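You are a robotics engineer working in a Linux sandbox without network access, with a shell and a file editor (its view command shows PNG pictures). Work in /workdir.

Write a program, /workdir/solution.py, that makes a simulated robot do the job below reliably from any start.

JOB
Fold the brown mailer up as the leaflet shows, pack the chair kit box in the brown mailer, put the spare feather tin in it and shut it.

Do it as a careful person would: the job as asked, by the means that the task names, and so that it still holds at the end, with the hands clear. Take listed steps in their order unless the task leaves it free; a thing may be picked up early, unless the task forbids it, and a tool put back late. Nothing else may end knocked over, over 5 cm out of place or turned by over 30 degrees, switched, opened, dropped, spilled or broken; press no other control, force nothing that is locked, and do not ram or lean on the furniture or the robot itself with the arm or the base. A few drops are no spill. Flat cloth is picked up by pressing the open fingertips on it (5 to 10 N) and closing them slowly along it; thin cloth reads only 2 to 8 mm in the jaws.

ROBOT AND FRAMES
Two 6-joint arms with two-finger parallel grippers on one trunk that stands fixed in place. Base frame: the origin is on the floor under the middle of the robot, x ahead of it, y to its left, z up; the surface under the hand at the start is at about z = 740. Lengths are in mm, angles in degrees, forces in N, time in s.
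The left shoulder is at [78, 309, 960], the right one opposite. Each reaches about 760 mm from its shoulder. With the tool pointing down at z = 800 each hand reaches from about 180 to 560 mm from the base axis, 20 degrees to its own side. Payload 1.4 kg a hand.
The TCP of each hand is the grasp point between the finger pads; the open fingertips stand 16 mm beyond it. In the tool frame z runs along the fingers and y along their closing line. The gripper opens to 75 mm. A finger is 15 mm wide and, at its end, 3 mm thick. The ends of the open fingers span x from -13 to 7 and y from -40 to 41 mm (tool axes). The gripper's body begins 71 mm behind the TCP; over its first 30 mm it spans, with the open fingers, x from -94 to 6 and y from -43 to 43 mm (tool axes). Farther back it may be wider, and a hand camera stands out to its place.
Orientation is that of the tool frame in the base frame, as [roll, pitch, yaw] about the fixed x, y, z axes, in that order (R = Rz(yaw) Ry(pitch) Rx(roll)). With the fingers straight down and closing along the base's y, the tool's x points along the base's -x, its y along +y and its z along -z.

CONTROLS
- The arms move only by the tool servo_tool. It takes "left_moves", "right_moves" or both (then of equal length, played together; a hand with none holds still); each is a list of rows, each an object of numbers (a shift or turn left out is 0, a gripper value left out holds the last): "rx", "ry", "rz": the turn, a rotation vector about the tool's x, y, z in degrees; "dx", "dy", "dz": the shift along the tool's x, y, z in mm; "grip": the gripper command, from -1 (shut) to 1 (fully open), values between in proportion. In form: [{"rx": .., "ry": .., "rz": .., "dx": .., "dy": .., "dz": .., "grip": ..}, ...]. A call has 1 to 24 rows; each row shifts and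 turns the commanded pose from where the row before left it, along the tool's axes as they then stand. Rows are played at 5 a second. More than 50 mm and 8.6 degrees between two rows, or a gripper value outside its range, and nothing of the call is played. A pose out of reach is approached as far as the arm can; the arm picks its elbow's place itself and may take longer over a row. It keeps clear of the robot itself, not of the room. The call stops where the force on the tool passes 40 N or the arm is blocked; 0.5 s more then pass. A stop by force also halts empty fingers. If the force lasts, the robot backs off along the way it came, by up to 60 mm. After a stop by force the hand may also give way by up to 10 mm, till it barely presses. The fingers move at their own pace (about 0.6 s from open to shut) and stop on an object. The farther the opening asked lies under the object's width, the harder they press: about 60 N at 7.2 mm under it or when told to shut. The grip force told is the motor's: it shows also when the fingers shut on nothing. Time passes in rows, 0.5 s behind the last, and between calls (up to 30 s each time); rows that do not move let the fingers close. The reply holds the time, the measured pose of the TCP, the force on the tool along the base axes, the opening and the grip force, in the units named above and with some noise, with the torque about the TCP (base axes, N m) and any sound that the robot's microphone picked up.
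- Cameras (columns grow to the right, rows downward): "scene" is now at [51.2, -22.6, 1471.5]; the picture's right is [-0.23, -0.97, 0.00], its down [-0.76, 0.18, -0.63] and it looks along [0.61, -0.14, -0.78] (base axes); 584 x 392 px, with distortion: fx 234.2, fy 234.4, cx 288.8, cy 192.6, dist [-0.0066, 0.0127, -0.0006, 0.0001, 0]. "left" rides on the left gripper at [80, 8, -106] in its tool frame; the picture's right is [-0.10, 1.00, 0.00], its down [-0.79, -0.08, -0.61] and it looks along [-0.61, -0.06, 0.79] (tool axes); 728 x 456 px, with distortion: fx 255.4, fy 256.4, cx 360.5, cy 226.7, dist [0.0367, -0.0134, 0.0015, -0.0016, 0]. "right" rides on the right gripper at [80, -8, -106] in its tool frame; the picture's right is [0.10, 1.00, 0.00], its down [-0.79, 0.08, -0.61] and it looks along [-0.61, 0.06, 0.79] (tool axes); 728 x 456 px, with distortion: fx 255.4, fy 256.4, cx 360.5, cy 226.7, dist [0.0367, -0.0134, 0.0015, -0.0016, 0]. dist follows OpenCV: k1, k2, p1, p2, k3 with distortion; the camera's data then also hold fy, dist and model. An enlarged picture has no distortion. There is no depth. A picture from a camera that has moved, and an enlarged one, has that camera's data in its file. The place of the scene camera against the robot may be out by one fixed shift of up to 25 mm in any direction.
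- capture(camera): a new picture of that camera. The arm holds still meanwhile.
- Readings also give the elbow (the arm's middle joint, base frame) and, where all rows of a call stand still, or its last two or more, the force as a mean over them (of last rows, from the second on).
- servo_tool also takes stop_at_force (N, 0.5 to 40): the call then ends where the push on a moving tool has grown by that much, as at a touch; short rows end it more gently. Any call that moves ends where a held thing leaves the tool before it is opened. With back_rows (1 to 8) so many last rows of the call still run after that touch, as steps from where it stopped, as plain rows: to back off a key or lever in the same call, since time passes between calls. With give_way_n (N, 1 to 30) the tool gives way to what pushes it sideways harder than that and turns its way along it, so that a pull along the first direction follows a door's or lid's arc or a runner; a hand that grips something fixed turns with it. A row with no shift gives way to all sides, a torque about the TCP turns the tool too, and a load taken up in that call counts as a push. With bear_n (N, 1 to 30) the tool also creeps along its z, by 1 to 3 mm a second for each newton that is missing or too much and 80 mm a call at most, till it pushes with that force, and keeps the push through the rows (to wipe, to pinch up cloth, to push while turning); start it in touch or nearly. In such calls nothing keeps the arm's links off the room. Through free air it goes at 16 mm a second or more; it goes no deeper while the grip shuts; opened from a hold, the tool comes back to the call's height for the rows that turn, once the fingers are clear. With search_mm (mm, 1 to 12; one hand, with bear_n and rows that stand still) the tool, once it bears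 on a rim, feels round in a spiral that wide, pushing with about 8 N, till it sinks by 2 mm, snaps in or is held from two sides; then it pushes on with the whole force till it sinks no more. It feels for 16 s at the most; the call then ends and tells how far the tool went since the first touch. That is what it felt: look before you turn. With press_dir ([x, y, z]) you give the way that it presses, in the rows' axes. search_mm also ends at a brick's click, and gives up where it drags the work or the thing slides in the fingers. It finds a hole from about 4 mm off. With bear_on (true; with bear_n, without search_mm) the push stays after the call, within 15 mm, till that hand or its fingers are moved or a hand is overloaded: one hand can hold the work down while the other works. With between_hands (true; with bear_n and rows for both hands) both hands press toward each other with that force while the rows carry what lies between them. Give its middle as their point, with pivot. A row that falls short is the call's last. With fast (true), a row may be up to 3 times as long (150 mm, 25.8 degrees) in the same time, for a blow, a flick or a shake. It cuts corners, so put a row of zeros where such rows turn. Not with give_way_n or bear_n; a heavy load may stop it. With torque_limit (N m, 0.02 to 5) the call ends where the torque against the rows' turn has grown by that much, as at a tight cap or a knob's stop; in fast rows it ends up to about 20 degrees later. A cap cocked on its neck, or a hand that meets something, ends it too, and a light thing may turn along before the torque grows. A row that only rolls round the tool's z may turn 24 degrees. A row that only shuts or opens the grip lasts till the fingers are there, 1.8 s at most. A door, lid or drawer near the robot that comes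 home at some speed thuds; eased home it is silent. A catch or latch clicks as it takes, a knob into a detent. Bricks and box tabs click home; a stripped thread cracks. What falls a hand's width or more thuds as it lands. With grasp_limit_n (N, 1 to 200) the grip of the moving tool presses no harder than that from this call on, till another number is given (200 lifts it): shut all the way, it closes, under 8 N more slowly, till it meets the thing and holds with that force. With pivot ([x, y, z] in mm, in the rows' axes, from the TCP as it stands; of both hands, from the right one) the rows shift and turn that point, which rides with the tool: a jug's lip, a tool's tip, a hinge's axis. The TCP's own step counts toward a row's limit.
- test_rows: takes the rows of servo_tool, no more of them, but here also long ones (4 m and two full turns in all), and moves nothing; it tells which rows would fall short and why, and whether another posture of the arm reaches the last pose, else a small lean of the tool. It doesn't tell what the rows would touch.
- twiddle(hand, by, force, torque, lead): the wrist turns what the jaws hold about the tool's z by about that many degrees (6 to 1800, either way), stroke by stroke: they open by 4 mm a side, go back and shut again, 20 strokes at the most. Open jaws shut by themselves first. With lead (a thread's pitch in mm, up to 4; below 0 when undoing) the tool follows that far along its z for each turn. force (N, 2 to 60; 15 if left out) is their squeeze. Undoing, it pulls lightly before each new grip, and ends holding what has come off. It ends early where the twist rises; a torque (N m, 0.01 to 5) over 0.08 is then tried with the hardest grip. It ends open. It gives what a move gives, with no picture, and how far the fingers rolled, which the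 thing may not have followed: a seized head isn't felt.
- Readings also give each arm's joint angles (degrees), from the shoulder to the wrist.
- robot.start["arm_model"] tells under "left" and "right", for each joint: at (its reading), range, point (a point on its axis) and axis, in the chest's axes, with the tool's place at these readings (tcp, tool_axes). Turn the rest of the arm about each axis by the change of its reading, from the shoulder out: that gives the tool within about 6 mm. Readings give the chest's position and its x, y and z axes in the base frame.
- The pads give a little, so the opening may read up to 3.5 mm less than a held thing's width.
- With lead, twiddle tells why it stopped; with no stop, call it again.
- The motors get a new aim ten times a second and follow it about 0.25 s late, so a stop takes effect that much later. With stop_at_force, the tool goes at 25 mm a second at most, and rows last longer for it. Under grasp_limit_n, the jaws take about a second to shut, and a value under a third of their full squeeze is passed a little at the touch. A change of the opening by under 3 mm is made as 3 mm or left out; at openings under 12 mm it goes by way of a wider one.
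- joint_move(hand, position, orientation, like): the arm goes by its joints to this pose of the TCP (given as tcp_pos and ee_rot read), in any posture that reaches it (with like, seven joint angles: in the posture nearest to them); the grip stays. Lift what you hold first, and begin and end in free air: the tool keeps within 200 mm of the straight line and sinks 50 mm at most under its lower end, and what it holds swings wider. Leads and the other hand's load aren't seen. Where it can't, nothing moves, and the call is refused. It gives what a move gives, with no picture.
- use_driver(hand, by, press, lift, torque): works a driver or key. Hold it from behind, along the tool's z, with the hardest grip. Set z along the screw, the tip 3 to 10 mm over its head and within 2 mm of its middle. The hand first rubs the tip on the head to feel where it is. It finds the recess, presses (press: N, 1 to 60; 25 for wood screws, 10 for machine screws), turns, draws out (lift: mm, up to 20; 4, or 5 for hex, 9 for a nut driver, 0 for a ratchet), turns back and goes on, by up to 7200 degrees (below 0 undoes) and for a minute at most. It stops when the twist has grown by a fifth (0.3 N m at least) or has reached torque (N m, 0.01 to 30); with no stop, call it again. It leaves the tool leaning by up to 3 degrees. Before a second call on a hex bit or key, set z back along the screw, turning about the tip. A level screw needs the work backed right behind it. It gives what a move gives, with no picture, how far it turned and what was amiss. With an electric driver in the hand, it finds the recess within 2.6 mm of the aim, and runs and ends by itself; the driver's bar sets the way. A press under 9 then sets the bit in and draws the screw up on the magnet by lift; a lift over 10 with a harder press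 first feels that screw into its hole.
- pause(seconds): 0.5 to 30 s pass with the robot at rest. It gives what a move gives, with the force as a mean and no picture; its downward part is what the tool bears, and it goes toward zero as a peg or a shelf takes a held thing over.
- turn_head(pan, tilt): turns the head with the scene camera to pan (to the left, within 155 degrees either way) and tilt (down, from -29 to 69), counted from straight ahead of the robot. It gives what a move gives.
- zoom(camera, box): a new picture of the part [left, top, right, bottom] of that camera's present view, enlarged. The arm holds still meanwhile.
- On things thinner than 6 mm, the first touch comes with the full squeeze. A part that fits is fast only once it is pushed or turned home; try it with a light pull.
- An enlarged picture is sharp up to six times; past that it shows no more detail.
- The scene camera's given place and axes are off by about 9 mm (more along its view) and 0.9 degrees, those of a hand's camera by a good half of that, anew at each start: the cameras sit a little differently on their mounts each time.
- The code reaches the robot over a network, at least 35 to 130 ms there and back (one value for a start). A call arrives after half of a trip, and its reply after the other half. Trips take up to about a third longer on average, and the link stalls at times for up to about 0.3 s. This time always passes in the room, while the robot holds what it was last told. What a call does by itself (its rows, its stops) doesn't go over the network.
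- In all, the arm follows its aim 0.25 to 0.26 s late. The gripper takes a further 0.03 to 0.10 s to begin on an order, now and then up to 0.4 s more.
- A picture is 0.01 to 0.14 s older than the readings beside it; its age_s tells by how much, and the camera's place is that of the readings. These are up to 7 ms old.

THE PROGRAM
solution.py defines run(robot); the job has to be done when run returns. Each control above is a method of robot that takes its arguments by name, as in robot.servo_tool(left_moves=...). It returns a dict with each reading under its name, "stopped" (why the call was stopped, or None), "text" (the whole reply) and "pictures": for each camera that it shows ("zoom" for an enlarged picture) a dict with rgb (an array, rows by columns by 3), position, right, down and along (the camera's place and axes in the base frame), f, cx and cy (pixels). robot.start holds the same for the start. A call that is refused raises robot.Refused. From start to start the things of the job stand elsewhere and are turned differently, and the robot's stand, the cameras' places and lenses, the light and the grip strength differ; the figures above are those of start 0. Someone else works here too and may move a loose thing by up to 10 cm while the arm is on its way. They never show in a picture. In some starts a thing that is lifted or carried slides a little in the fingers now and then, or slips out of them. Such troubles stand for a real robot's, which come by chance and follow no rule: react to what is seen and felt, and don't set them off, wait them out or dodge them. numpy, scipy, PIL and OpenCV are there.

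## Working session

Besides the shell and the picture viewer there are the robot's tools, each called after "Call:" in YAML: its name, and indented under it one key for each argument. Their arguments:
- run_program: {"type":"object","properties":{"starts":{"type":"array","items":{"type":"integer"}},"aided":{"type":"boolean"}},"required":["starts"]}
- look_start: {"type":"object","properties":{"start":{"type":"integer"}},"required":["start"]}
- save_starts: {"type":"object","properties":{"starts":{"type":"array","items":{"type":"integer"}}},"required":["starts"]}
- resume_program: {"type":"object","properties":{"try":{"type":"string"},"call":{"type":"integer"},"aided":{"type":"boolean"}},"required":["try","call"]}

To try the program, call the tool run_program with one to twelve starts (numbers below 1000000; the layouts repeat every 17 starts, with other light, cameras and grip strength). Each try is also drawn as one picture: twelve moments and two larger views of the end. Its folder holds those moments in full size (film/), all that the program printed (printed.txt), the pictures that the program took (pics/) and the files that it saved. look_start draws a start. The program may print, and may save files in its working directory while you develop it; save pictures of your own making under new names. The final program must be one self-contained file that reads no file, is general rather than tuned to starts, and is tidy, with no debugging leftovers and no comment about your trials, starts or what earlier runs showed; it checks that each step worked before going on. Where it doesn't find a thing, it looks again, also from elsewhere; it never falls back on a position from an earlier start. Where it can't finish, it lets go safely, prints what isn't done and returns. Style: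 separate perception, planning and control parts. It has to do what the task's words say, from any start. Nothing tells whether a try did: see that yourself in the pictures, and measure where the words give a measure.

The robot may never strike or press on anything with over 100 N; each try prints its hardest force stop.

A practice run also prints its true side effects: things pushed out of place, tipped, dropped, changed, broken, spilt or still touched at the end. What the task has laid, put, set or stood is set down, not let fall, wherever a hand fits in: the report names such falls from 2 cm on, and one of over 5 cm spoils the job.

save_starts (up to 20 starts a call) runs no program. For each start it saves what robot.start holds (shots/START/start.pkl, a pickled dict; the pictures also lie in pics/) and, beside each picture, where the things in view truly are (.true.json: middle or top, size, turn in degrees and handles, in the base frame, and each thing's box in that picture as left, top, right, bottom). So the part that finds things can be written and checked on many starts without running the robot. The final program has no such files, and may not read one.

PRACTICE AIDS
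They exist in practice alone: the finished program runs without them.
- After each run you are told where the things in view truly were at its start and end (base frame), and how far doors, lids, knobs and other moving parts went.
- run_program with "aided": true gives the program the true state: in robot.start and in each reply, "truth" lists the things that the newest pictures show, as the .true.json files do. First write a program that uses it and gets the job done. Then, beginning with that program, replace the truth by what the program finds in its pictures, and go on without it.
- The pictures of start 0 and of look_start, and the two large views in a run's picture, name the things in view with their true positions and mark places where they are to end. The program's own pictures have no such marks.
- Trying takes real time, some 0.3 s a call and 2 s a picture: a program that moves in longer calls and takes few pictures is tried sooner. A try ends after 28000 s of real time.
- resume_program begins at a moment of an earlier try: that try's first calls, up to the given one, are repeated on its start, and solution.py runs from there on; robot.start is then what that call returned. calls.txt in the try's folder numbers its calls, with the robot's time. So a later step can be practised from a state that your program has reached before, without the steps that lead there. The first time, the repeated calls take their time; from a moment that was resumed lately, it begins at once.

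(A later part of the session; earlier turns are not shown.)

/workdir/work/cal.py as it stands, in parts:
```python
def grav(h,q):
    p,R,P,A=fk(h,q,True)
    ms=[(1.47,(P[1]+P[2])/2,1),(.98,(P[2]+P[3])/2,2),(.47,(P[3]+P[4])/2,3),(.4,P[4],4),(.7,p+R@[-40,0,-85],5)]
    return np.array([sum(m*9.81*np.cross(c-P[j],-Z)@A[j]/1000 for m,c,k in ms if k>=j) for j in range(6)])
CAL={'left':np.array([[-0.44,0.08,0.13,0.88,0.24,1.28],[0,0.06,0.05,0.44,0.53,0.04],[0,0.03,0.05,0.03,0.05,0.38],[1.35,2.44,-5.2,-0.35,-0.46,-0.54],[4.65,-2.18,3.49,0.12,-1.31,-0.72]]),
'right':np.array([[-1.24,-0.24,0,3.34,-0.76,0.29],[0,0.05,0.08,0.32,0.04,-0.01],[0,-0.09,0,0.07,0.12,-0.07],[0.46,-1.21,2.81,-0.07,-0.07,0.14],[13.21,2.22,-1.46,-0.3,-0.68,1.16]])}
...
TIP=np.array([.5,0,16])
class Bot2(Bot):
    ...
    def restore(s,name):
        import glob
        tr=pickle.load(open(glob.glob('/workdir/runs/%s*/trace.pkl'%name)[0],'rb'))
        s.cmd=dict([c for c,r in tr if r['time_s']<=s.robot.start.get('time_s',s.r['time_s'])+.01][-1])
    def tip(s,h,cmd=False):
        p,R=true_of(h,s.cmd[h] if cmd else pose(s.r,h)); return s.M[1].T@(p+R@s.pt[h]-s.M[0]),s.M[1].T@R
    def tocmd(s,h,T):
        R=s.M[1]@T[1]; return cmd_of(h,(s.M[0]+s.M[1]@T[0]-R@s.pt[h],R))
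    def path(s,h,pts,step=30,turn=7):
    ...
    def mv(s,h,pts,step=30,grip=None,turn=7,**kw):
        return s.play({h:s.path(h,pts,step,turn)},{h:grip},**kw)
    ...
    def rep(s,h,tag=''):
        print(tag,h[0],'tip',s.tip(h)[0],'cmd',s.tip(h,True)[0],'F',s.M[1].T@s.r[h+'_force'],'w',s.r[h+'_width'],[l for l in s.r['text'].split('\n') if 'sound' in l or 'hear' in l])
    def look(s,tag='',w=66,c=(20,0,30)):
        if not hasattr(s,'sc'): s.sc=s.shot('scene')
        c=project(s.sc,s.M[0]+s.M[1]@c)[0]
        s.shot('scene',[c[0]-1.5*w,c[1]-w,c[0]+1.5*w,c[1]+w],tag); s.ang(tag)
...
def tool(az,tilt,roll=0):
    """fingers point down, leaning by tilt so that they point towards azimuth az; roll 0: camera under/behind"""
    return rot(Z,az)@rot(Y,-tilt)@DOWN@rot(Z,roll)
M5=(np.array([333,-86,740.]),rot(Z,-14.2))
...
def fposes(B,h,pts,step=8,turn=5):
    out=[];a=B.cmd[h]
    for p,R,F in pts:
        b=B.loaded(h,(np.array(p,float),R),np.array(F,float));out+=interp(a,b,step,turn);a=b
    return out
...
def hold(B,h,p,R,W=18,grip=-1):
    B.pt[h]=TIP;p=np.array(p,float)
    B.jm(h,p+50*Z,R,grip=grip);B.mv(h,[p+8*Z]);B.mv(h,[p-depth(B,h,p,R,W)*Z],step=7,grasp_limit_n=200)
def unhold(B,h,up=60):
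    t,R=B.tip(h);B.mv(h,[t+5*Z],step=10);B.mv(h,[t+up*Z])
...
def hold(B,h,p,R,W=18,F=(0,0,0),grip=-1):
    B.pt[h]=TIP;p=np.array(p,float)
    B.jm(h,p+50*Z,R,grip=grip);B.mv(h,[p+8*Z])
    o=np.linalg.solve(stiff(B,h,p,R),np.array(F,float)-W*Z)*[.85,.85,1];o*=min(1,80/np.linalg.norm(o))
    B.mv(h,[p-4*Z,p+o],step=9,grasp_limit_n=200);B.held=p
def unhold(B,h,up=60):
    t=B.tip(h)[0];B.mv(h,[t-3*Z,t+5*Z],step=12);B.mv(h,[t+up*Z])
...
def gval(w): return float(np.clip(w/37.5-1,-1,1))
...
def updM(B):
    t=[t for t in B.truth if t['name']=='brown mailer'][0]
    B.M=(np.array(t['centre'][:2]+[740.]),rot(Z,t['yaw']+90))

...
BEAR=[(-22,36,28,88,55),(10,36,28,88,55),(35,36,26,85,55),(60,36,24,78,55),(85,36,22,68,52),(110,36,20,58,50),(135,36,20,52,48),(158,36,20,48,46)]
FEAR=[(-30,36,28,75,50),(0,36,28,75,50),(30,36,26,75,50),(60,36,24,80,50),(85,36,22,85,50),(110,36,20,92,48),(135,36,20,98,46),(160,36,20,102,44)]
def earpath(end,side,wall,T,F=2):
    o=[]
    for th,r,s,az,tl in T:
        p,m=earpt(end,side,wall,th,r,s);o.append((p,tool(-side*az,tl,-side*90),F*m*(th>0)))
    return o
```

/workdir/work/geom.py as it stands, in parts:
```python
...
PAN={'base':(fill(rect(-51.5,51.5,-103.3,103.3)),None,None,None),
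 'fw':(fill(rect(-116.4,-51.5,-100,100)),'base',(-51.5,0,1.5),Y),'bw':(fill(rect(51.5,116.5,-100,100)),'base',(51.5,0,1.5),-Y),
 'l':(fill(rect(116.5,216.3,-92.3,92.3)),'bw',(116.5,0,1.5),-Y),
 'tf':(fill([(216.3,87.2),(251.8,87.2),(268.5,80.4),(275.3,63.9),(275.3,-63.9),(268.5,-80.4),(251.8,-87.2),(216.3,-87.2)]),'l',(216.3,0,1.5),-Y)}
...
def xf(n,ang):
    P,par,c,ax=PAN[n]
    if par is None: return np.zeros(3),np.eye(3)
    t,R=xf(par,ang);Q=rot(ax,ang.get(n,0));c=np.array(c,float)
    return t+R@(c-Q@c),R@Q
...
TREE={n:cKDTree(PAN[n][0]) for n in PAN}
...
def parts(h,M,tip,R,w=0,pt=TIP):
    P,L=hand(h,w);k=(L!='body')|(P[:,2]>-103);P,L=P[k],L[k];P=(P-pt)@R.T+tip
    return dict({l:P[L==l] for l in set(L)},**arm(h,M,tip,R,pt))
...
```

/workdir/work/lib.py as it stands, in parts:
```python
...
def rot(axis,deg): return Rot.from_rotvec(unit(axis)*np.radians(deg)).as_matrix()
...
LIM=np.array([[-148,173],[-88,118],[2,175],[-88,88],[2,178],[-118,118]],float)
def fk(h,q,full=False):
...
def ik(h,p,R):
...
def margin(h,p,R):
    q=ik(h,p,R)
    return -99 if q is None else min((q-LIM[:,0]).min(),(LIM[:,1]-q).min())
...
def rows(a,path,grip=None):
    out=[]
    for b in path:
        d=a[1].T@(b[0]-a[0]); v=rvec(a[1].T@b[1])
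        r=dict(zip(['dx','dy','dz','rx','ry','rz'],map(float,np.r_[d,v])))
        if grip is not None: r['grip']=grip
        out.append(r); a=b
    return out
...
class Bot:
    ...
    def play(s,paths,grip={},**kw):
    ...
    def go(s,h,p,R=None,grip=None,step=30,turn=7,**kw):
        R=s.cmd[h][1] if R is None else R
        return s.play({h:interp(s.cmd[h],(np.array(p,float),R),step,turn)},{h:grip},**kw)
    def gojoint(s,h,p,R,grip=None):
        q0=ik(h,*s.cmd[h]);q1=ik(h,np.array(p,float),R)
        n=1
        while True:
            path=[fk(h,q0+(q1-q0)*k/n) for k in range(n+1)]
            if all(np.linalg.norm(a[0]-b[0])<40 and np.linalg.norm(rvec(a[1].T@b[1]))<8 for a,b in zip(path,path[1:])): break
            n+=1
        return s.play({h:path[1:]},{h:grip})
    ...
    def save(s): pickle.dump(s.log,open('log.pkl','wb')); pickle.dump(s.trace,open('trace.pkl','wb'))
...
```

```bash
cd /workdir/work; cat geom.py; cat e1.py
```

```text
from lib import *
from scipy.spatial import cKDTree, ConvexHull
def surf(V,step):
    V=np.array(V,float);out=[]
    for s in ConvexHull(V).simplices:
        a,b,c=V[s];n=int(max(np.linalg.norm(b-a),np.linalg.norm(c-a),np.linalg.norm(c-b))/step)+1
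        i,j=np.mgrid[:n+1,:n+1];m=i+j<=n
        out.append(a+np.outer(i[m]/n,b-a)+np.outer(j[m]/n,c-a))
    P=np.vstack(out);return P[np.unique(np.round(P/step*1.3),axis=0,return_index=True)[1]]
def box(x,y,z): return [(a,b,c) for a in x for b in y for c in z]
SEC=[(16,-5,2.5),(-11,-26,7),(-32,-46,15),(-43,-66,19),(-49,-93,22),(-65,-93,25)]
FING=np.vstack([surf([(x,y,z) for z,x0,t in (a,b) for x in (x0,6) for y in (0,t)],2.5) for a,b in zip(SEC,SEC[1:])])
BODY=np.vstack([surf(box((-94,6),(-43,43),(-65,-101)),5),surf(box((-80,-8),(-36,36),(-101,-200)),6)])
def cam(h): return np.vstack([surf(np.array(box((-21,21),(-21,21),(-24,0)))@np.array([[-.79,0,-.61],[0,1,0],[-.61,0,.79]])+[80,8*SIDE[h],-106],5),surf(box((-8,75),(-12,12),(-110,-122)),6)])
CAM={h:cam(h) for h in SIDE}
def hand(h,w):
    P=[FING+[0,w/2,0],FING*[1,-1,1]-[0,w/2,0],BODY,CAM[h]]
    return np.vstack(P),np.repeat(['f+','f-','body','cam'],[len(p) for p in P])
def fill(poly,step=2.5):
    poly=np.array(poly,np.float32);lo,hi=poly.min(0),poly.max(0)
    G=np.mgrid[lo[0]:hi[0]:step,lo[1]:hi[1]:step].reshape(2,-1).T
    G=[g for g in G if cv2.pointPolygonTest(poly,(float(g[0]),float(g[1])),False)>0]
    for a,b in zip(poly,np.roll(poly,-1,0)): G+=list(np.linspace(a,b,int(np.linalg.norm(b-a)/1.5)+2))
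    return np.c_[G,np.full(len(G),1.5)]
def rect(u0,u1,v0,v1): return [(u0,v0),(u1,v0),(u1,v1),(u0,v1)]
PAN={'base':(fill(rect(-51.5,51.5,-103.3,103.3)),None,None,None),
 'fw':(fill(rect(-116.4,-51.5,-100,100)),'base',(-51.5,0,1.5),Y),'bw':(fill(rect(51.5,116.5,-100,100)),'base',(51.5,0,1.5),-Y),
 'l':(fill(rect(116.5,216.3,-92.3,92.3)),'bw',(116.5,0,1.5),-Y),
 'tf':(fill([(216.3,87.2),(251.8,87.2),(268.5,80.4),(275.3,63.9),(275.3,-63.9),(268.5,-80.4),(251.8,-87.2),(216.3,-87.2)]),'l',(216.3,0,1.5),-Y)}
for n,s in (('l',1),('r',-1)):
    m=lambda P:fill([(u,s*v) for u,v in P]);ear=[(54.9,100),(114.5,100),(113,121.7),(98.3,146.8),(59.1,146.8),(54.9,141)]
    PAN[n+'fe']=(m([(-u,v) for u,v in ear]),'fw',(0,100*s,1.5),s*X);PAN[n+'be']=(m(ear),'bw',(0,100*s,1.5),s*X)
    PAN[n+'ow']=(m(rect(-52.8,52.8,103.3,168.4)),'base',(0,103.3*s,1.5),s*X)
    PAN[n+'wt']=(m(rect(-48.5,48.5,168.4,175.2)),n+'ow',(0,168.4*s,1.5),s*X)
    PAN[n+'iw']=(m([(-48.5,175.2),(48.5,175.2),(45.7,237.2),(10,237.2),(8.2,240.5),(-8.2,240.5),(-10,237.2),(-45.7,237.2)]),n+'wt',(0,175.2*s,1.5),s*X)
    PAN[n+'wg']=(m([(120.4,92.3),(120.4,100),(124.7,110.6),(130.4,119.5),(137.6,128.1),(147.8,137.4),(161.7,147.7),(190.1,147.7),(209.4,92.3)]),'l',(0,92.3*s,1.5),s*X)
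def xf(n,ang):
    P,par,c,ax=PAN[n]
    if par is None: return np.zeros(3),np.eye(3)
    t,R=xf(par,ang);Q=rot(ax,ang.get(n,0));c=np.array(c,float)
    return t+R@(c-Q@c),R@Q
def at(n,ang,p):
    t,R=xf(n,ang);return t+R@np.array(p,float)
TREE={n:cKDTree(PAN[n][0]) for n in PAN}
def cloud(h,tip,R,w=0,pt=TIP):
    P,L=hand(h,w);return (P-pt)@R.T+tip,L
def clear(h,tip,R,ang,w=0,pt=TIP,lim=8):
    P,L=cloud(h,np.array(tip,float),R,w,pt);o=[]
    for n in PAN:
        t,Q=xf(n,ang);d=TREE[n].query((P-t)@Q,distance_upper_bound=lim+1.5)[0]-1.5
        for l in ('f+','f-','body','cam'):
            k=np.where(L==l)[0];i=k[d[k].argmin()]
            if d[i]<lim:o.append('%s/%s %.0f@%.0f'%(n,l,d[i],16-((P[i]-tip)@R+pt)[2]))
    for l in ('body','cam'):
        if P[L==l][:,2].min()<lim:o.append('table/%s %.0f'%(l,P[L==l][:,2].min()))
    return o
def between(a,b): return cKDTree(a[0]).query(b[0])[0].min()
def reach(h,M,tip,R,pt=TIP):
    Rb=M[1]@R;return margin(h,M[0]+M[1]@np.array(tip,float)-Rb@pt,Rb)
def plate(h,M,tip,R,w=0,pt=TIP):
    P=cloud(h,np.array(tip,float),R,w,pt)[0]@M[1].T+M[0]
    return np.hypot(np.maximum(P[:,0]-150,0),np.maximum(np.abs(P[:,2]-895)-12,0)).min()
MS=(np.array([350,-215,740.]),np.eye(3))
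def cyl(a,b,r):
    d=unit(b-a);e=unit(np.cross(d,[.3,.5,.81]));f=np.cross(d,e);t=np.linspace(0,6.28,28)[:,None];ring=e*np.cos(t)+f*np.sin(t)
    return np.vstack([c+r*ring for c in np.linspace(a,b,int(np.linalg.norm(b-a)/7)+2)]+[c+k*r*ring for c in(a,b) for k in(.25,.5,.75)])
def arm(h,M,tip,R,pt=TIP):
    Rb=M[1]@R;q=ik(h,M[0]+M[1]@np.array(tip,float)-Rb@pt,Rb)
    if q is None or np.isnan(q).any(): return {}
    p,R,P,A=fk(h,q,True);a5=A[4]*SIDE[h]
    d=dict(j5=cyl(P[4]+25*a5,P[4]+97*a5,32),j4=cyl(P[3]-38*A[3],P[3]+38*A[3],36),j6=cyl(P[4]-25*R[:,2],P[4]+75*R[:,2],34),fore=cyl(P[2],P[3],38))
    return {k:(v-M[0])@M[1] for k,v in d.items()}
def parts(h,M,tip,R,w=0,pt=TIP):
    P,L=hand(h,w);k=(L!='body')|(P[:,2]>-103);P,L=P[k],L[k];P=(P-pt)@R.T+tip
    return dict({l:P[L==l] for l in set(L)},**arm(h,M,tip,R,pt))
def check(h,M,tip,R,ang,w=0,pt=TIP,lim=5,other=None):
    D=parts(h,M,np.array(tip,float),R,w,pt);o=['r%.0f'%reach(h,M,tip,R,pt)]
    A=np.vstack(list(D.values()));B=A@M[1].T+M[0];o.append('p%.0f'%np.hypot(np.maximum(B[:,0]-150,0),np.maximum(np.abs(B[:,2]-895)-12,0))[B[:,2]<930].min())
    for n in PAN:
        t,Q=xf(n,ang)
        for l,P in D.items():
            d=TREE[n].query((P-t)@Q,distance_upper_bound=lim+1.5)[0]-1.5
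            if d.min()<lim:o.append('%s/%s %.0f'%(n,l,d.min())+('@%.0f'%(-(P[d.argmin()]-tip)@R[:,2]) if l[1] in '+-' else ''))
    for l,P in D.items():
        if l[1] not in '+-' and P[:,2].min()<lim+3:o.append('table/%s %.0f'%(l,P[:,2].min()))
    if other is not None:o.append('other %.0f'%cKDTree(np.vstack(list(other.values()))).query(A)[0].min())
    return ' '.join(o)
import warnings;warnings.simplefilter('ignore')
def run(robot):
    B=Bot2(robot,M5);B.restore('049');h='right';B.M=(np.array([389,-132,740.]),rot(Z,-4));L='left';Rl=tool(-90,20);u=-62.9
    B.mv(h,[[150,-230,60]])
    B.mv(L,[[u,45,50]]);B.M=(np.array([342,-140,740.]),rot(Z,0));B.mv(L,[([u,45,50],Rl)],step=15)
    Q=rot(X,-17)@rot(Y,-12);c=np.array([-51.5,45,0]);B.mv(L,[(c+Q@([u,45,32]-c)+70*Z+8*X,Q@Rl)],step=14,turn=4)
    tip,R,F=rod(*ROD[0]);tip[2]=16;z=unit(R[:,2]*[1,1,0])
    B.mv(h,[(tip-90*z+25*Z,R),tip-70*z]);B.look('lifted');B.mv(h,[tip],step=15);B.look('rod')
    B.mv(L,[([u+6,45,36],Rl)],step=12,turn=4);wait(B,L,3,gval(55));B.mv(L,[[u,60,110]]);B.look('set');updM(B)
    hold(B,L,[-18,20,3],tool(-90,22),W=20);B.rep(L,'hold');B.look('held');updM(B);B.save()
    if ang(B,'back wall')<4: return
    for grp in (ROD[:3],ROD[3:5]):
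        B.play({h:fposes(B,h,[rod(*k) for k in grp],14)});B.rep(h);B.look(grp[-1][0])
    B.play({h:fposes(B,h,[rod(*k[:-1],0) for k in ROD[3:1:-1]+[(36,)+ROD[1][1:]]],20)});B.look('back');B.save()
    unhold(B,L,90);B.look('free');updM(B);B.mv(L,[[0,158,100]]);hold(B,L,[0,158,3],tool(-90,24,-90),W=22);B.rep(L,'hold');B.save()
    for grp in (ROD[2:5],ROD[5:8],ROD[8:]):
        B.play({h:fposes(B,h,[rod(*k) for k in grp],14)});B.rep(h);B.look(grp[-1][0])
    B.play({h:fposes(B,h,[rod(*k[:-1],0) for k in ROD[:3:-1]+[(62,)+ROD[3][1:]]],25)});t,R=B.tip(h);B.mv(h,[t-90*R[:,2]]);B.look('back');B.save()
```

```bash
cd /workdir; ls runs | tail -5; ls runs/052_start5 runs/052_start5/pics runs/052_start5/film; cat work/vis.py work/mont.py work/t.py
```

```text
048_start5
049_start5
050_start5
051_start5
052_start5
runs/052_start5:
calls.txt
film
film.png
log.pkl
pics
printed.txt
solution.py
trace.pkl

runs/052_start5/film:
00_146s.png
01_154s.png
02_154s.png
03_156s.png
04_165s.png
05_165s.png
06_176s.png
07_176s.png
08_185s.png
09_197s.png
10_197s.png
11_202s.png

runs/052_start5/pics:
144_scene.json
144_scene.png
145_zoom.json
145_zoom.png
147_zoom.json
147_zoom.png
151_zoom.json
151_zoom.png
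156_zoom.json
156_zoom.png
158_zoom.json
158_zoom.png
160_zoom.json
160_zoom.png
163_zoom.json
163_zoom.png
166_zoom.json
166_zoom.png
173_zoom.json
173_zoom.png
175_zoom.json
175_zoom.png
178_zoom.json
178_zoom.png
181_zoom.json
181_zoom.png
from scipy import ndimage as ndi
from scipy.optimize import least_squares
HALF=[(-105.7,0),(-107.1,5.4),(-111,9.4),(-116.4,10.9),(-116.4,100),(-114.5,100),(-113,121.7),(-98.3,146.8),(-59.1,146.8),(-52.8,146.8),(-52.8,168.4),(-48.5,168.4),(-45.7,237.2),(-10,237.2),(-8.2,240.5),(8.2,240.5),(10,237.2),(45.7,237.2),(48.5,168.4),(52.8,168.4),(52.8,146.8),(59.1,146.8),(98.3,146.8),(113,121.7),(114.5,100),(120.4,100),(124.7,110.6),(130.4,119.5),(137.6,128.1),(147.8,137.4),(161.7,147.7),(190.1,147.7),(209.4,92.3),(216.3,92.3),(216.3,87.2),(251.8,87.2),(260.8,85.4),(268.5,80.4),(273.5,72.8),(275.3,63.9)]
OUTLINE=np.array(HALF+[(u,-v) for u,v in HALF[:0:-1]])
def edge_samples(poly,step=5,least=9):
    P=[];N=[]
    sgn=np.sign(np.sum(poly[:,0]*np.roll(poly[:,1],-1)-poly[:,1]*np.roll(poly[:,0],-1)))
    for a,b in zip(poly,np.roll(poly,-1,0)):
        l=np.linalg.norm(b-a)
        if l<least: continue
        d=(b-a)/l
        for t in np.linspace(3,l-3,max(2,int(l/step))): P.append(a+d*t);N.append(sgn*np.array([d[1],-d[0]]))
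    return np.c_[P,np.zeros(len(P))],np.c_[N,np.zeros(len(P))]
EP,EN=edge_samples(OUTLINE)
def sample(im,px): return cv2.remap(im,px[...,0].astype(np.float32),px[...,1].astype(np.float32),cv2.INTER_LINEAR,borderValue=np.nan)
def brownness(rgb,grey):
    im=rgb.astype(np.float32)/grey.astype(np.float32)
    return im[...,0]-im[...,2],im.mean(2)
def find_edges(F,Lum,px,n,reach):
    ts=np.arange(-reach-4,reach+4.01,.5)
    S=px[:,None]+n[:,None]*ts[None,:,None]
    f=sample(F,S);l=sample(Lum,S);c=f/(l+.05)
    k=6
    score=np.minimum(c[:,:-2*k],.5)-np.maximum(c[:,2*k:],0)
    ok=(c[:,:-2*k]>.25)&(np.abs(c[:,2*k:])<.18)&(l[:,2*k:]>.5*l[:,:-2*k])
    g=(f[:,k-2:-k-2]-f[:,k+2:f.shape[1]-k+2])/(l[:,:-2*k]+.05)
    g=np.nan_to_num(np.where(ok,g,0)); tt=ts[k:-k]
    i=np.argmax(g*(1-.5*np.abs(tt)/(reach+1)),1); j=np.arange(len(px))
    good=g[j,i]>.08
    hi=f[j,i];lo=f[j,i+2*k]
    seg=np.stack([f[j,i+m] for m in range(2*k+1)],1)
    fr=np.clip((seg-lo[:,None])/(hi-lo+1e-6)[:,None],0,1)
    t=ts[i]+.5*(fr.sum(1)-.5)
    return good&np.isfinite(t),np.nan_to_num(t)
def apply(T,P): return P@T[1].T+T[0]
def fit_pose(pic,T,F,Lum,reaches=(40,25,15,8,4,3),P=EP,N=EN):
    for reach in reaches:
        W=apply(T,P);front=(W-pic['position'])@pic['along']>.35*np.linalg.norm(W-pic['position'],axis=1)
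        px=project(pic,W);n=project(pic,apply(T,P+N))-px;tg=project(pic,apply(T,P+np.cross(N,Z)))-px
        m=np.c_[tg[:,1],-tg[:,0]];m/=np.linalg.norm(m,axis=1)[:,None];m*=np.sign((m*n).sum(1))[:,None]
        good,t=find_edges(F,Lum,px,m,reach);good&=front
        tgt=(px+m*t[:,None])[good];mg=m[good];c=pic['position']
        def moved(x):
            R=Rot.from_rotvec(np.radians(x[3:])).as_matrix(); return R@(T[0]-c)+c+x[:3],R@T[1]
        def res(x): return np.r_[((project(pic,apply(moved(x),P[good]))-tgt)*mg).sum(1),x*.01*reach]
        s=least_squares(res,np.zeros(6),loss='cauchy',f_scale=max(.5,reach/6));T=moved(s.x)
    e=s.fun[:-6]
    return T,good.sum(),np.median(np.abs(e)),tgt
def table_grey(rgb):
    im=rgb.reshape(-1,3).astype(float);l=im.mean(1);c=(im[:,0]-im[:,2])/(l+1)
    m=(l>80)&(l<190)&(c<.15)
    return np.median(im[m],0)
import sys, numpy as np
from PIL import Image, ImageDraw
def mont(files,out,cols=3,scale=1.0,labels=None):
    ims=[Image.open(f).convert('RGB') if isinstance(f,str) else Image.fromarray(f) for f in files]
    ims=[i.resize((int(i.width*scale),int(i.height*scale)),Image.LANCZOS) for i in ims]
    w=max(i.width for i in ims);h=max(i.height for i in ims)
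    rows=(len(ims)+cols-1)//cols
    M=Image.new('RGB',(w*cols,h*rows))
    for k,i in enumerate(ims):
        M.paste(i,((k%cols)*w,(k//cols)*h))
        l=labels[k] if labels else (files[k][-30:] if isinstance(files[k],str) else str(k))
        ImageDraw.Draw(M).text(((k%cols)*w+3,(k//cols)*h+3),l,fill=(255,255,0))
    M.save(out)
if __name__=='__main__':
    mont(sys.argv[4:],sys.argv[1],int(sys.argv[2]),float(sys.argv[3]))
from geom import *
M=(np.array([339,-145,740.]),rot(Z,0))
H=parts('left',M,np.array([0,25,3]),tool(-90,22))
print(check('left',M,[0,25,3],tool(-90,22),dict(bw=70,fw=75)))
for k,(p,R,F) in zip(BEAR,earpath(1,-1,70,BEAR)): print(k[0],p,check('right',M,p,R,dict(bw=70,fw=75,rlwg=14,rbe=max(0,k[0])),other=H))
for k,(p,R,F) in zip(FEAR,earpath(-1,-1,75,FEAR)): print(k[0],p,check('right',M,p,R,dict(bw=70,fw=75,rbe=70,rfe=max(0,k[0])),other=H))
for tilt in (20,30):
  for u in (0,-12):
    for lam,v,z,w in((20,-58,70,55),(10,-70,40,42),(0,-92,25,10)):
        R=rot(X,lam)@tool(0,tilt);pt=np.array([.5,w/2+1,16])
        print(tilt,u,lam,check('right',M,[u,v,z],R,dict(bw=80,fw=85,rbe=90,rfe=90,row=90,rwt=90,riw={20:0,10:45,0:90}[lam]),w=w,pt=pt,other=H,lim=3))
```

View /workdir/start0/pics/000_scene.png

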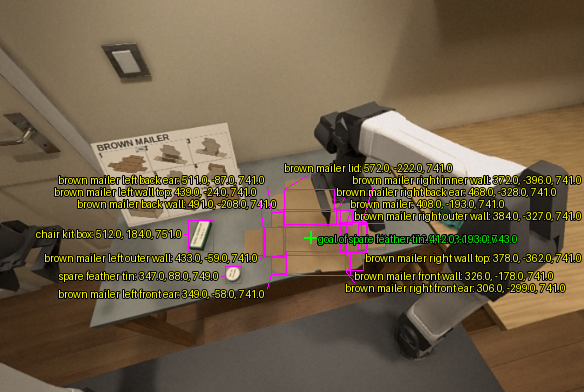

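View /workdir/runs/052_start5/pics/181_zoom.png

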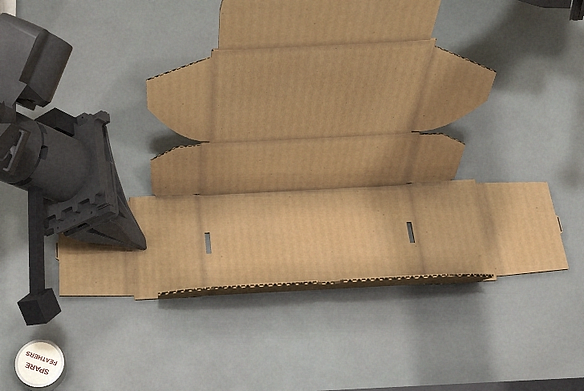

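```bash
cd /workdir; python3 - <<'E'
import json
t=json.load(open('shots/5/pics/000_scene.true.json')) if __import__('os').path.exists('shots/5/pics/000_scene.true.json') else None
print(json.dumps(t)[:3500])
E
ls shots/5 shots/5/pics; tail -30 runs/052_start5/printed.txt
```

```text
{"time_s": 0.0, "things": [{"name": "brown mailer", "centre": [333.0, -86.0, 741.0], "size": [206.0, 103.0, 3.0], "yaw": -104.0, "tilt": 0, "foot_top_z": [740.0, 743.0], "box": [278, 158, 357, 205]}, {"name": "chair kit box", "centre": [415.0, 236.0, 751.0], "size": [105.0, 46.0, 22.0], "yaw": 153.0, "tilt": 0, "foot_top_z": [740.0, 762.0], "box": [186, 141, 220, 178]}, {"name": "brown mailer inside", "top": [337.0, -87.0, 743.0], "size": [162.0, 76.0], "yaw": -104.0}, {"name": "spare feather tin", "centre": [224.0, 109.0, 749.0], "size": [45.0, 45.0, 19.0], "yaw": 68.0, "tilt": 0, "foot_top_z": [740.0, 759.0], "box": [239, 212, 257, 230]}, {"name": "brown mailer front wall", "centre": [252.0, -66.0, 741.0], "moves": "turns", "axis": [0.24, 0.97, 0.0], "pivot": [283.0, -73.0, 741.0], "now": 0.0, "shut_open": [90.0, 0.0], "box": [274, 191, 352, 227]}, {"name": "brown mailer back wall", "centre": [415.0, -107.0, 741.0], "moves": "turns", "axis": [-0.24, -0.97, 0.0], "pivot": [383.0, -99.0, 741.0], "now": -0.0, "shut_open": [90.0, 0.0], "box": [286, 139, 358, 170]}, {"name": "brown mailer left inner wall", "centre": [384.0, 114.0, 741.0], "handles": [[390.0, 138.0, 741.0]], "moves": "turns", "axis": [0.97, -0.24, 0.0], "pivot": [376.0, 84.0, 741.0], "now": -0.0, "shut_open": [90.0, 0.0], "box": [231, 152, 261, 185]}, {"name": "brown mailer right outer wall", "centre": [300.0, -218.0, 741.0], "moves": "turns", "axis": [-0.97, 0.24, 0.0], "pivot": [308.0, -186.0, 741.0], "now": -0.0, "shut_open":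 [90.0, 0.0], "box": [353, 170, 381, 210]}, {"name": "brown mailer right front ear", "centre": [223.0, -185.0, 741.0], "handles": [[223.0, -202.0, 741.0]], "moves": "turns", "axis": [-0.97, 0.24, 0.0], "pivot": [226.0, -162.0, 741.0], "now": -0.0, "shut_open": [90.0, 0.0], "box": [349, 206, 369, 228]}, {"name": "brown mailer right back ear", "centre": [383.0, -225.0, 741.0], "handles": [[375.0, -241.0, 741.0]], "moves": "turns", "axis": [-0.97, 0.24, 0.0], "pivot": [391.0, -204.0, 741.0], "now": 0.0, "shut_open": [90.0, 0.0], "box": [356, 154, 374, 172]}, {"name": "brown mailer left wall top", "centre": [375.0, 81.0, 741.0], "moves": "turns", "axis": [0.97, -0.24, 0.0], "pivot": [374.0, 77.0, 741.0], "now": -0.0, "shut_open": [90.0, 0.0], "box": [253, 155, 263, 185]}, {"name": "brown mailer right wall top", "centre": [291.0, -253.0, 741.0], "moves": "turns", "axis": [-0.97, 0.24, 0.0], "pivot": [292.0, -249.0, 741.0], "now": -0.0, "shut_open": [90.0, 0.0], "box": [377, 175, 382, 209]}, {"name": "brown mailer left outer wall", "centre": [366.0, 46.0, 741.0], "moves": "turns", "axis": [0.97, -0.24, 0.0], "pivot": [358.0, 14.0, 741.0], "now": -0.0, "shut_open": [90.0, 0.0], "box": [255, 154, 286, 191]}, {"name": "brown mailer left front ear", "centre": [283.0, 53.0, 741.0], "handles": [[291.0, 68.0, 741.0]], "moves": "turns", "axis": [0.97, -0.24, 0.0], "pivot": [275.0, 32.0, 741.0], "now": -0.0, "shut_open": [90.0, 0.0], "box": [258, 189, 279, 212]}, {"name": "brown mailer left back ear", "centre": [443.0, 13.0, 741.0], "handles": [[444.0, 30.0, 741.0]], "moves": "turns", "axis": [0.97, -0.24, 0.0], "pivot": [440.0, -10.0, 741.0], "now": 0.0, "shut_open": [90.0, 0.0], "box": [272, 138, 291, 157]}, {"name": "brown mailer lid", "centre": [495.0, -127.0, 741.0], "moves": "turns",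 "axis": [-0.24, -0.97, 0.0], "pivot": [446.0, -115.0, 741.0], "now": -0.0, "shut_open": [90.0, 0.0], "box": [294, 112, 354, 149]}]}
shots/5:
pics
start.pkl

shots/5/pics:
000_left.json
000_left.png
000_left.true.json
000_right.json
000_right.png
000_right.true.json
000_scene.json
000_scene.png
000_scene.true.json
lifted M[336.0, -137.0, 807.0] -89.0 t18 fw=70 lfe=-1 low=2 l=1 lwt=1 bw=1 liw=1 rfe=-1
rod M[336.0, -137.0, 807.0] -89.0 t18 fw=70 lfe=-1 l=1 low=2 lwt=1 bw=1 liw=1 rfe=-1 llwg=2
set M[342.0, -142.0, 765.0] -89.0 t15 fw=75 lfe=-1 rlwg=4 l=1 low=2 lwt=1 bw=1 rbe=-1 liw=1 rfe=-1 llwg=1
hold l tip [-18.   18.5   1.4] cmd [-40.1  58.7 -63.4] F [-1.9  5.  24.3] w 0.0 []
held M[347.0, -142.0, 741.0] -88.0 t0 fw=75 tf=0 rlwg=14 lfe=-1 bw=9 l=7 lwt=1 rfe=-1 row=1 rbe=1 liw=0
 r tip [203.  -52.9 119.9] cmd [198.5 -45.2 131. ] F [ 9.  -4.5 -6.3] w 0.0 []
50 M[348.0, -142.0, 741.0] -87.0 t0 fw=75 tf=1 rlwg=14 bw=40 l=11 lfe=-1 lwt=1 rfe=-1 rbe=1 row=1 liw=0
 r tip [108.3 -49.9 166.6] cmd [103.3 -45.7 170.1] F [ 5.6 -4.  -0.7] w 0.0 []
80 M[349.0, -142.0, 741.0] -87.0 t0 fw=75 tf=1 rlwg=14 bw=74 l=9 lfe=-1 lwt=1 rfe=-1 rbe=1 llwg=1 row=1
back M[349.0, -142.0, 741.0] -87.0 t0 fw=75 tf=1 rlwg=14 bw=35 lfe=-1 l=2 lwt=1 rfe=-1 row=1 rbe=1 liw=0
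free M[348.0, -142.0, 741.0] -87.0 t0 tf=1 fw=75 rlwg=14 l=2 lfe=-1 bw=35 rfe=-1 rbe=1 lwt=1 row=1 llwg=1
hold l tip [ -2.6 157.2  -0.3] cmd [-29.7 196.7 -60.4] F [ 2.1  9.8 25.7] w 0.0 []
 r tip [106.7 -46.9 167.8] cmd [103.3 -45.8 170.1] F [ 1.1  0.8 -2.4] w 0.0 []
80 M[347.0, -141.0, 746.0] -87.0 t3 lwt=1 low=3 liw=0 lbe=-1 rlwg=14 lfe=-1 tf=1 l=7 llwg=1 rbe=1 bw=74 fw=75
 r tip [-24.6 -60.  143.4] cmd [-29.4 -61.  143.1] F [ 6.5 -2.2 -1.4] w 0.0 []
120 M[340.0, -144.0, 741.0] -89.0 t0 lwt=1 liw=0 lbe=-1 rlwg=14 lfe=-1 tf=1 l=6 llwg=1 rfe=-1 rbe=1 fw=75 bw=114
 r tip [-17.  -48.4  53.5] cmd [-37.2 -56.6  37.7] F [ 3.1 -1.9  7.1] w 0.0 []
156 M[340.0, -144.0, 741.0] -89.0 t0 lwt=1 liw=0 lbe=-6 l=9 rlwg=14 lfe=-1 bw=140 llwg=1 fw=75 rbe=-6 rfe=-1
back M[339.0, -145.0, 741.0] -90.0 t0 lwt=1 liw=0 lbe=-1 lfe=-1 rlwg=14 tf=1 llwg=1 l=1 rbe=-1 fw=75 bw=70
```

```bash
cd /workdir; cat > work/e1.py <<'E'
def run(robot):
    B=Bot2(robot,M5);B.restore('052');h='right';L='left';B.M=(np.array([339,-145,740.]),rot(Z,0))
    unhold(B,L,95);B.mv(L,[[0,25,100]]);hold(B,L,[0,25,3],tool(-90,22),W=18);B.rep(L,'hold');B.look('held');updM(B);B.save()
    for end,T,wall in((-1,FEAR,75),(1,BEAR,70)):
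        P=earpath(end,-1,wall,T)
        p,R,F=P[0]
        B.mv(h,[(B.tip(h,True)[0]*[1,0,0]+[0,-260,130],B.tip(h,True)[1]),(p-60*R[:,2]+50*Z,R),p-40*R[:,2],p]);B.look('start');B.save()
        for grp in (P[1:4],P[4:6],P[6:]):
            B.play({h:fposes(B,h,grp,10)});B.rep(h);B.look('ear')
        P=earpath(end,-1,wall,T,0)
        B.play({h:fposes(B,h,P[-2:2:-1],15)});t,R=B.tip(h,True);B.mv(h,[t-70*R[:,2]]);B.look('back');B.save()
E
bash work/mk.sh
```

```text
(no output)
```

Call:
resume_program:
  try: "052_start5"
  call: 146
  aided: true

```text
start 5: the program crashed; ended at 215 s after 8 calls; force stops 0; side effects: mailer is still touched; picture: runs/053_start5/film.png
truly, at the start (base frame, mm): brown mailer middle [333.0, -86.0, 741.0], turned -104.0 degrees; chair kit box middle [415.0, 236.0, 751.0], turned 153.0 degrees; brown mailer inside top [337.0, -87.0, 743.0], turned -104.0 degrees; spare feather tin middle [224.0, 109.0, 749.0], turned 68.0 degrees; brown mailer front wall middle [252.0, -66.0, 741.0], turned to 0.0 degrees (shut 90.0, open 0.0); brown mailer back wall middle [415.0, -107.0, 741.0], turned to -0.0 degrees (shut 90.0, open 0.0); brown mailer left inner wall middle [384.0, 114.0, 741.0], turned to -0.0 degrees (shut 90.0, open 0.0); brown mailer right outer wall middle [300.0, -218.0, 741.0], turned to -0.0 degrees (shut 90.0, open 0.0); brown mailer right front ear middle [223.0, -185.0, 741.0], turned to -0.0 degrees (shut 90.0, open 0.0); brown mailer right back ear middle [383.0, -225.0, 741.0], turned to 0.0 degrees (shut 90.0, open 0.0); brown mailer left wall top middle [375.0, 81.0, 741.0], turned to -0.0 degrees (shut 90.0, open 0.0); brown mailer right wall top middle [291.0, -253.0, 741.0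], turned to -0.0 degrees (shut 90.0, open 0.0); brown mailer left outer wall middle [366.0, 46.0, 741.0], turned to -0.0 degrees (shut 90.0, open 0.0); brown mailer left front ear middle [283.0, 53.0, 741.0], turned to -0.0 degrees (shut 90.0, open 0.0); brown mailer left back ear middle [443.0, 13.0, 741.0], turned to 0.0 degrees (shut 90.0, open 0.0); brown mailer lid middle [495.0, -127.0, 741.0], turned to -0.0 degrees (shut 90.0, open 0.0)
truly, at the end (base frame, mm): brown mailer middle [339.0, -145.0, 741.0], turned -90.0 degrees; chair kit box middle [415.0, 236.0, 751.0], turned 153.0 degrees; brown mailer inside top [343.0, -145.0, 743.0], turned -90.0 degrees; spare feather tin middle [224.0, 109.0, 749.0], turned 68.0 degrees; brown mailer front wall middle [279.0, -145.0, 773.0], turned to 74.7 degrees (shut 90.0, open 0.0); brown mailer back wall middle [401.0, -145.0, 772.0], turned to 70.1 degrees (shut 90.0, open 0.0); brown mailer right lid wing middle [423.0, -260.0, 851.0], turned to 14.0 degrees (shut 90.0, open 0.0); brown mailer left outer wall middle [338.0, -9.0, 742.0], turned to 0.2 degrees (shut 90.0, open 0.0); brown mailer left front ear middle [278.0, -23.0, 771.0], turned to -1.2 degrees (shut 90.0, open 0.0); brown mailer left back ear middle [400.0, -22.0, 771.0], turned to -1.1 degrees (shut 90.0, open 0.0); brown mailer lid middle [428.0, -145.0, 850.0], turned to 1.2 degrees (shut 90.0, open 0.0); brown mailer tuck flap middle [453.0, -145.0, 925.0], turned to 1.1 degrees (shut 90.0, open 0.0); brown mailer left wall top middle [338.0, 27.0, 742.0], turned to 1.3 degrees (shut 90.0, open 0.0); brown mailer left lid wing middle [427.0, -29.0, 850.0], turned to 0.9 degrees (shut 90.0, open 0.0); brown mailer right front ear middle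 [279.0, -268.0, 771.0], turned to -1.2 degrees (shut 90.0, open 0.0); brown mailer right back ear middle [402.0, -267.0, 771.0], turned to -1.1 degrees (shut 90.0, open 0.0)
truly, parts that move: brown mailer front wall turns from 90 (shut) to 0 (open) degrees: 0 at the start, 0 to 106.2 on the way, 74.7 at the end; brown mailer back wall turns from 90 (shut) to 0 (open) degrees: -0 at the start, -0 to 139.8 on the way, 70.1 at the end; brown mailer left inner wall turns from 90 (shut) to 0 (open) degrees: -0 at the start, -0 to 0.6 on the way, 0.5 at the end; brown mailer right outer wall turns from 90 (shut) to 0 (open) degrees: -0 at the start, -0 to 0.8 on the way, 0 at the end; brown mailer right front ear turns from 90 (shut) to 0 (open) degrees: -0 at the start, -1.3 to -0 on the way, -1.2 at the end; brown mailer right back ear turns from 90 (shut) to 0 (open) degrees: 0 at the start, -5.8 to 1.2 on the way, -1.1 at the end; brown mailer left wall top turns from 90 (shut) to 0 (open) degrees: -0 at the start, -0.1 to 1.3 on the way, 1.3 at the end; brown mailer right wall top turns from 90 (shut) to 0 (open) degrees: -0 at the start, -0.1 to -0 on the way, -0.1 at the end
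hold l tip [-2.1 24.5  1.1] cmd [-23.5  62.1 -63.9] F [-2.3  4.5 24.6] w 0.0 []
held M[339.0, -145.0, 741.0] -90.0 t0 fw=75 bw=70 rlwg=14 lfe=-1 lbe=-1 l=1 tf=1 lwt=1 llwg=1 rfe=-1 rbe=-1
Traceback (most recent call last):
  File "solution.py", line 324, in run
    B.mv(h,[(B.tip(h,True)[0]*[1,0,0]+[0,-260,130],B.tip(h,True)[1]),(p-60*R[:,2]+50*Z,R),p-40*R[:,2],p]);B.look('start');B.save()
    ~~~~^^^^^^^^^^^^^^^^^^^^^^^^^^^^^^^^^^^^^^^^^^^^^^^^^^^^^^^^^^^^^^^^^^^^^^^^^^^^^^^^^^^^^^^^^^^^^^^^^
  File "solution.py", line 151, in mv
    return s.play({h:s.path(h,pts,step,turn)},{h:grip},**kw)
                     ~~~~~~^^^^^^^^^^^^^^^^^
  File "solution.py", line 136, in path
    out=[s.tocmd(h,T) for T in out]
         ~~~~~~~^^^^^
  File "solution.py", line 130, in tocmd
    R=s.M[1]@T[1]; return cmd_of(h,(s.M[0]+s.M[1]@T[0]-R@s.pt[h],R))
                          ~~~~~~^^^^^^^^^^^^^^^^^^^^^^^^^^^^^^^^^^^^
  File "solution.py", line 116, in cmd_of
    A=true_of(h,C);C=(C[0]+T[0]-A[0],T[1]@A[1].T@C[1])
  File "solution.py", line 109, in true_of
    if q is None: raise RuntimeError('reach %s %s'%(h,T[0]))
                  ^^^^^^^^^^^^^^^^^^^^^^^^^^^^^^^^^^^^^^^^^^
RuntimeError: reach right [ 484.3 -395.7  882.2]
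```

```bash
cd /workdir; cat >> work/geom.py <<'E'
def free(h,M,q,ang,w=0,other=None):
    p,R=fk(h,q);Rm=M[1].T@R;tip=M[1].T@(p+R@TIP-M[0]);D=parts(h,M,tip,Rm,w);A=np.vstack(list(D.values()))[::3];d=[A[:,2].min()]
    for n in PAN:
        t,Q=xf(n,ang);d.append(TREE[n].query((A-t)@Q,distance_upper_bound=60)[0].min())
    B=A@M[1].T+M[0];d.append(np.hypot(np.maximum(B[:,0]-150,0),np.maximum(np.abs(B[:,2]-895)-12,0))[B[:,2]<930].min(initial=99))
    if other is not None:d.append(other.query(A,distance_upper_bound=80)[0].min()-15)
    return min(d)
def angs(B):
    o={}
    for t in B.truth:
        n=t['name'].replace('brown mailer','').split()
        if 'now' in t:o[{'llw':'lwg','rlw':'rwg'}.get(''.join(w[0] for w in n),''.join(w[0] for w in n))]=t['now']
    return o
def travel(B,h,p,R,w=0,need=14,ang=None):
    ang=ang or angs(B);o='left' if h=='right' else 'right';t=B.tip(o)
    other=cKDTree(np.vstack(list(parts(o,B.M,t[0],t[1],B.r[o+'_width'],B.pt[o]).values())))
    qa=ik(h,*B.cmd[h]);C=B.tocmd(h,(np.array(p,float),R));qb=ik(h,*C);rng=np.random.default_rng(0)
    def tq(q):
        x=CAL[h];g=grav(h,q);return q+x[0]+x[1]*g+x[2]*np.tanh(g/.05)
    f=lambda q:free(h,B.M,tq(q),ang,w,other)
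    da,db=f(qa),f(qb)
    def ok(a,b):
        n=int(np.abs(a-b).max()/4)+2
        for k in rng.permutation(n-1)+1:
            q=a+(b-a)*k/n
            if f(q)<min(need,da-2+np.abs(q-qa).max()*.3,db-2+np.abs(q-qb).max()*.3):return False
        return True
    via=[]
    if not ok(qa,qb):
        for i in range(400):
            v=np.clip((qa+qb)/2+rng.normal(size=6)*[1,1,1,1,1,1]*(5+i/8),LIM[:,0]+3,LIM[:,1]-3)
            if f(v)>need and ok(qa,v) and ok(v,qb):via=[v];break
        else: raise SystemExit('no path %.0f %.0f'%(da,db))
    for q in via+[qb]:B.gojoint(h,*fk(h,q),grip=gval(w))
E
cat > work/mk.sh <<'E'
cd /workdir; cat work/base.py work/cal.py > work/lib.py; (cat work/lib.py; tail -n +2 work/geom.py; cat work/e1.py) > solution.py; python3 -c "import ast;ast.parse(open('solution.py').read())"
E
cat > work/e1.py <<'E'
def run(robot):
    B=Bot2(robot,M5);B.restore('053');h='right';L='left';B.M=(np.array([339,-145,740.]),rot(Z,0));B.look('held')
    for end,T,wall in((-1,FEAR,75),(1,BEAR,70)):
        P=earpath(end,-1,wall,T)
        p,R,F=P[0]
        travel(B,h,p-40*R[:,2],R);B.mv(h,[p]);B.look('start');B.save()
        for grp in (P[1:4],P[4:6],P[6:]):
            B.play({h:fposes(B,h,grp,10)});B.rep(h);B.look('ear')
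        P=earpath(end,-1,wall,T,0)
        B.play({h:fposes(B,h,P[-2:2:-1],15)});t,R=B.tip(h,True);B.mv(h,[t-70*R[:,2]]);B.look('back');B.save()
E
bash work/mk.sh; tail -4 runs/053_start5/calls.txt; cat runs/052_start5/calls.txt | tail -2
```

```text
151 211.7 s servo_tool
152 214.6 s servo_tool
153 214.7 s capture
154 214.8 s zoom
145 202.3 s servo_tool
146 202.4 s zoom
```

Call:
resume_program:
  try: "053_start5"
  call: 154
  aided: true

```text
start 5: the program crashed; ended at 218 s after 4 calls; force stops 0; side effects: mailer is still touched; picture: runs/054_start5/film.png
truly, at the start (base frame, mm): brown mailer middle [333.0, -86.0, 741.0], turned -104.0 degrees; chair kit box middle [415.0, 236.0, 751.0], turned 153.0 degrees; brown mailer inside top [337.0, -87.0, 743.0], turned -104.0 degrees; spare feather tin middle [224.0, 109.0, 749.0], turned 68.0 degrees; brown mailer front wall middle [252.0, -66.0, 741.0], turned to 0.0 degrees (shut 90.0, open 0.0); brown mailer back wall middle [415.0, -107.0, 741.0], turned to -0.0 degrees (shut 90.0, open 0.0); brown mailer left inner wall middle [384.0, 114.0, 741.0], turned to -0.0 degrees (shut 90.0, open 0.0); brown mailer right outer wall middle [300.0, -218.0, 741.0], turned to -0.0 degrees (shut 90.0, open 0.0); brown mailer right front ear middle [223.0, -185.0, 741.0], turned to -0.0 degrees (shut 90.0, open 0.0); brown mailer right back ear middle [383.0, -225.0, 741.0], turned to 0.0 degrees (shut 90.0, open 0.0); brown mailer left wall top middle [375.0, 81.0, 741.0], turned to -0.0 degrees (shut 90.0, open 0.0); brown mailer right wall top middle [291.0, -253.0, 741.0], turned to -0.0 degrees (shut 90.0, open 0.0); brown mailer left outer wall middle [366.0, 46.0, 741.0], turned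 to -0.0 degrees (shut 90.0, open 0.0); brown mailer left front ear middle [283.0, 53.0, 741.0], turned to -0.0 degrees (shut 90.0, open 0.0); brown mailer left back ear middle [443.0, 13.0, 741.0], turned to 0.0 degrees (shut 90.0, open 0.0); brown mailer lid middle [495.0, -127.0, 741.0], turned to -0.0 degrees (shut 90.0, open 0.0)
truly, at the end (base frame, mm): brown mailer middle [339.0, -145.0, 741.0], turned -90.0 degrees; chair kit box middle [415.0, 236.0, 751.0], turned 153.0 degrees; brown mailer inside top [343.0, -145.0, 743.0], turned -90.0 degrees; spare feather tin middle [224.0, 109.0, 749.0], turned 68.0 degrees; brown mailer front wall middle [279.0, -146.0, 773.0], turned to 74.6 degrees (shut 90.0, open 0.0); brown mailer back wall middle [401.0, -145.0, 772.0], turned to 70.1 degrees (shut 90.0, open 0.0); brown mailer right wall top middle [340.0, -317.0, 742.0], turned to 0.0 degrees (shut 90.0, open 0.0); brown mailer right inner wall middle [340.0, -352.0, 742.0], turned to 0.1 degrees (shut 90.0, open 0.0); brown mailer right front ear middle [279.0, -268.0, 771.0], turned to -1.2 degrees (shut 90.0, open 0.0); brown mailer right outer wall middle [339.0, -281.0, 741.0], turned to 0.0 degrees (shut 90.0, open 0.0); brown mailer left outer wall middle [338.0, -9.0, 742.0], turned to 0.2 degrees (shut 90.0, open 0.0); brown mailer left front ear middle [278.0, -23.0, 771.0], turned to -1.2 degrees (shut 90.0, open 0.0); brown mailer left back ear middle [401.0, -22.0, 771.0], turned to -1.1 degrees (shut 90.0, open 0.0); brown mailer right back ear middle [402.0, -268.0, 771.0], turned to -1.1 degrees (shut 90.0, open 0.0); brown mailer lid middle [428.0, -145.0, 850.0], turned to 1.2 degrees (shut 90.0, open 0.0); brown mailer left wall top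 middle [338.0, 27.0, 742.0], turned to 1.3 degrees (shut 90.0, open 0.0)
truly, parts that move: brown mailer front wall turns from 90 (shut) to 0 (open) degrees: 0 at the start, 0 to 74.7 on the way, 74.6 at the end; brown mailer back wall turns from 90 (shut) to 0 (open) degrees: -0 at the start, -0 to 70.2 on the way, 70.1 at the end; brown mailer left inner wall turns from 90 (shut) to 0 (open) degrees: -0 at the start, -0 to 0.5 on the way, 0.5 at the end; brown mailer right outer wall turns from 90 (shut) to 0 (open) degrees: -0 at the start, -0 to -0 on the way, 0 at the end; brown mailer right front ear turns from 90 (shut) to 0 (open) degrees: -0 at the start, -1.2 to -0 on the way, -1.2 at the end; brown mailer right back ear turns from 90 (shut) to 0 (open) degrees: 0 at the start, -1.1 to 0 on the way, -1.1 at the end; brown mailer left wall top turns from 90 (shut) to 0 (open) degrees: -0 at the start, -0 to 1.3 on the way, 1.3 at the end; brown mailer right wall top turns from 90 (shut) to 0 (open) degrees: -0 at the start, -0 to -0 on the way, 0 at the end
held M[339.0, -145.0, 741.0] -90.0 t0 fw=75 bw=70 rlwg=14 lfe=-1 lbe=-1 l=1 tf=1 lwt=1 llwg=1 rfe=-1 rbe=-1
  >> right hand out of reach, approached as far as the arm can: row 5 (row 5: the arm would meet the robot's body; short by 28.0 mm and 3.0 degrees)
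short
```

```bash
cd /workdir; cat > work/e1.py <<'E'
def run(robot):
    B=Bot2(robot,M5);rng=np.random.default_rng(1);h='right';I=(np.zeros(3),np.eye(3));out=[]
    B.go('left',[250,600,1000]);B.go(h,[420,-250,860],tool(0,10),grip=-1)
    while len(out)<420:
        tip=rng.uniform([150,-420,745],[380,60,900]);R=tool(rng.uniform(-60,130),rng.uniform(0,70),rng.uniform(-120,120))
        p=tip-R@TIP
        if not margin(h,p,R)>4: continue
        q=ik(h,p,R);D=parts(h,I,tip,R);A=np.vstack(list(D.values()))
        c=np.hypot(np.maximum(A[:,0]-150,0),np.maximum(np.abs(A[:,2]-895)-12,0)).min()
        if c>60 or (c==0 and rng.random()<.7): continue
        try: r=robot.test_rows(right_moves=rows(B.cmd[h],[(p,R)]))
        except robot.Refused as e: print(e);continue
        out.append((tip,R,c,r['text']))
    pickle.dump(out,open('body.pkl','wb'))
    for o in out[:6]:print(o[2],o[3][:200])
E
bash work/mk.sh
```

```text
(no output)
```

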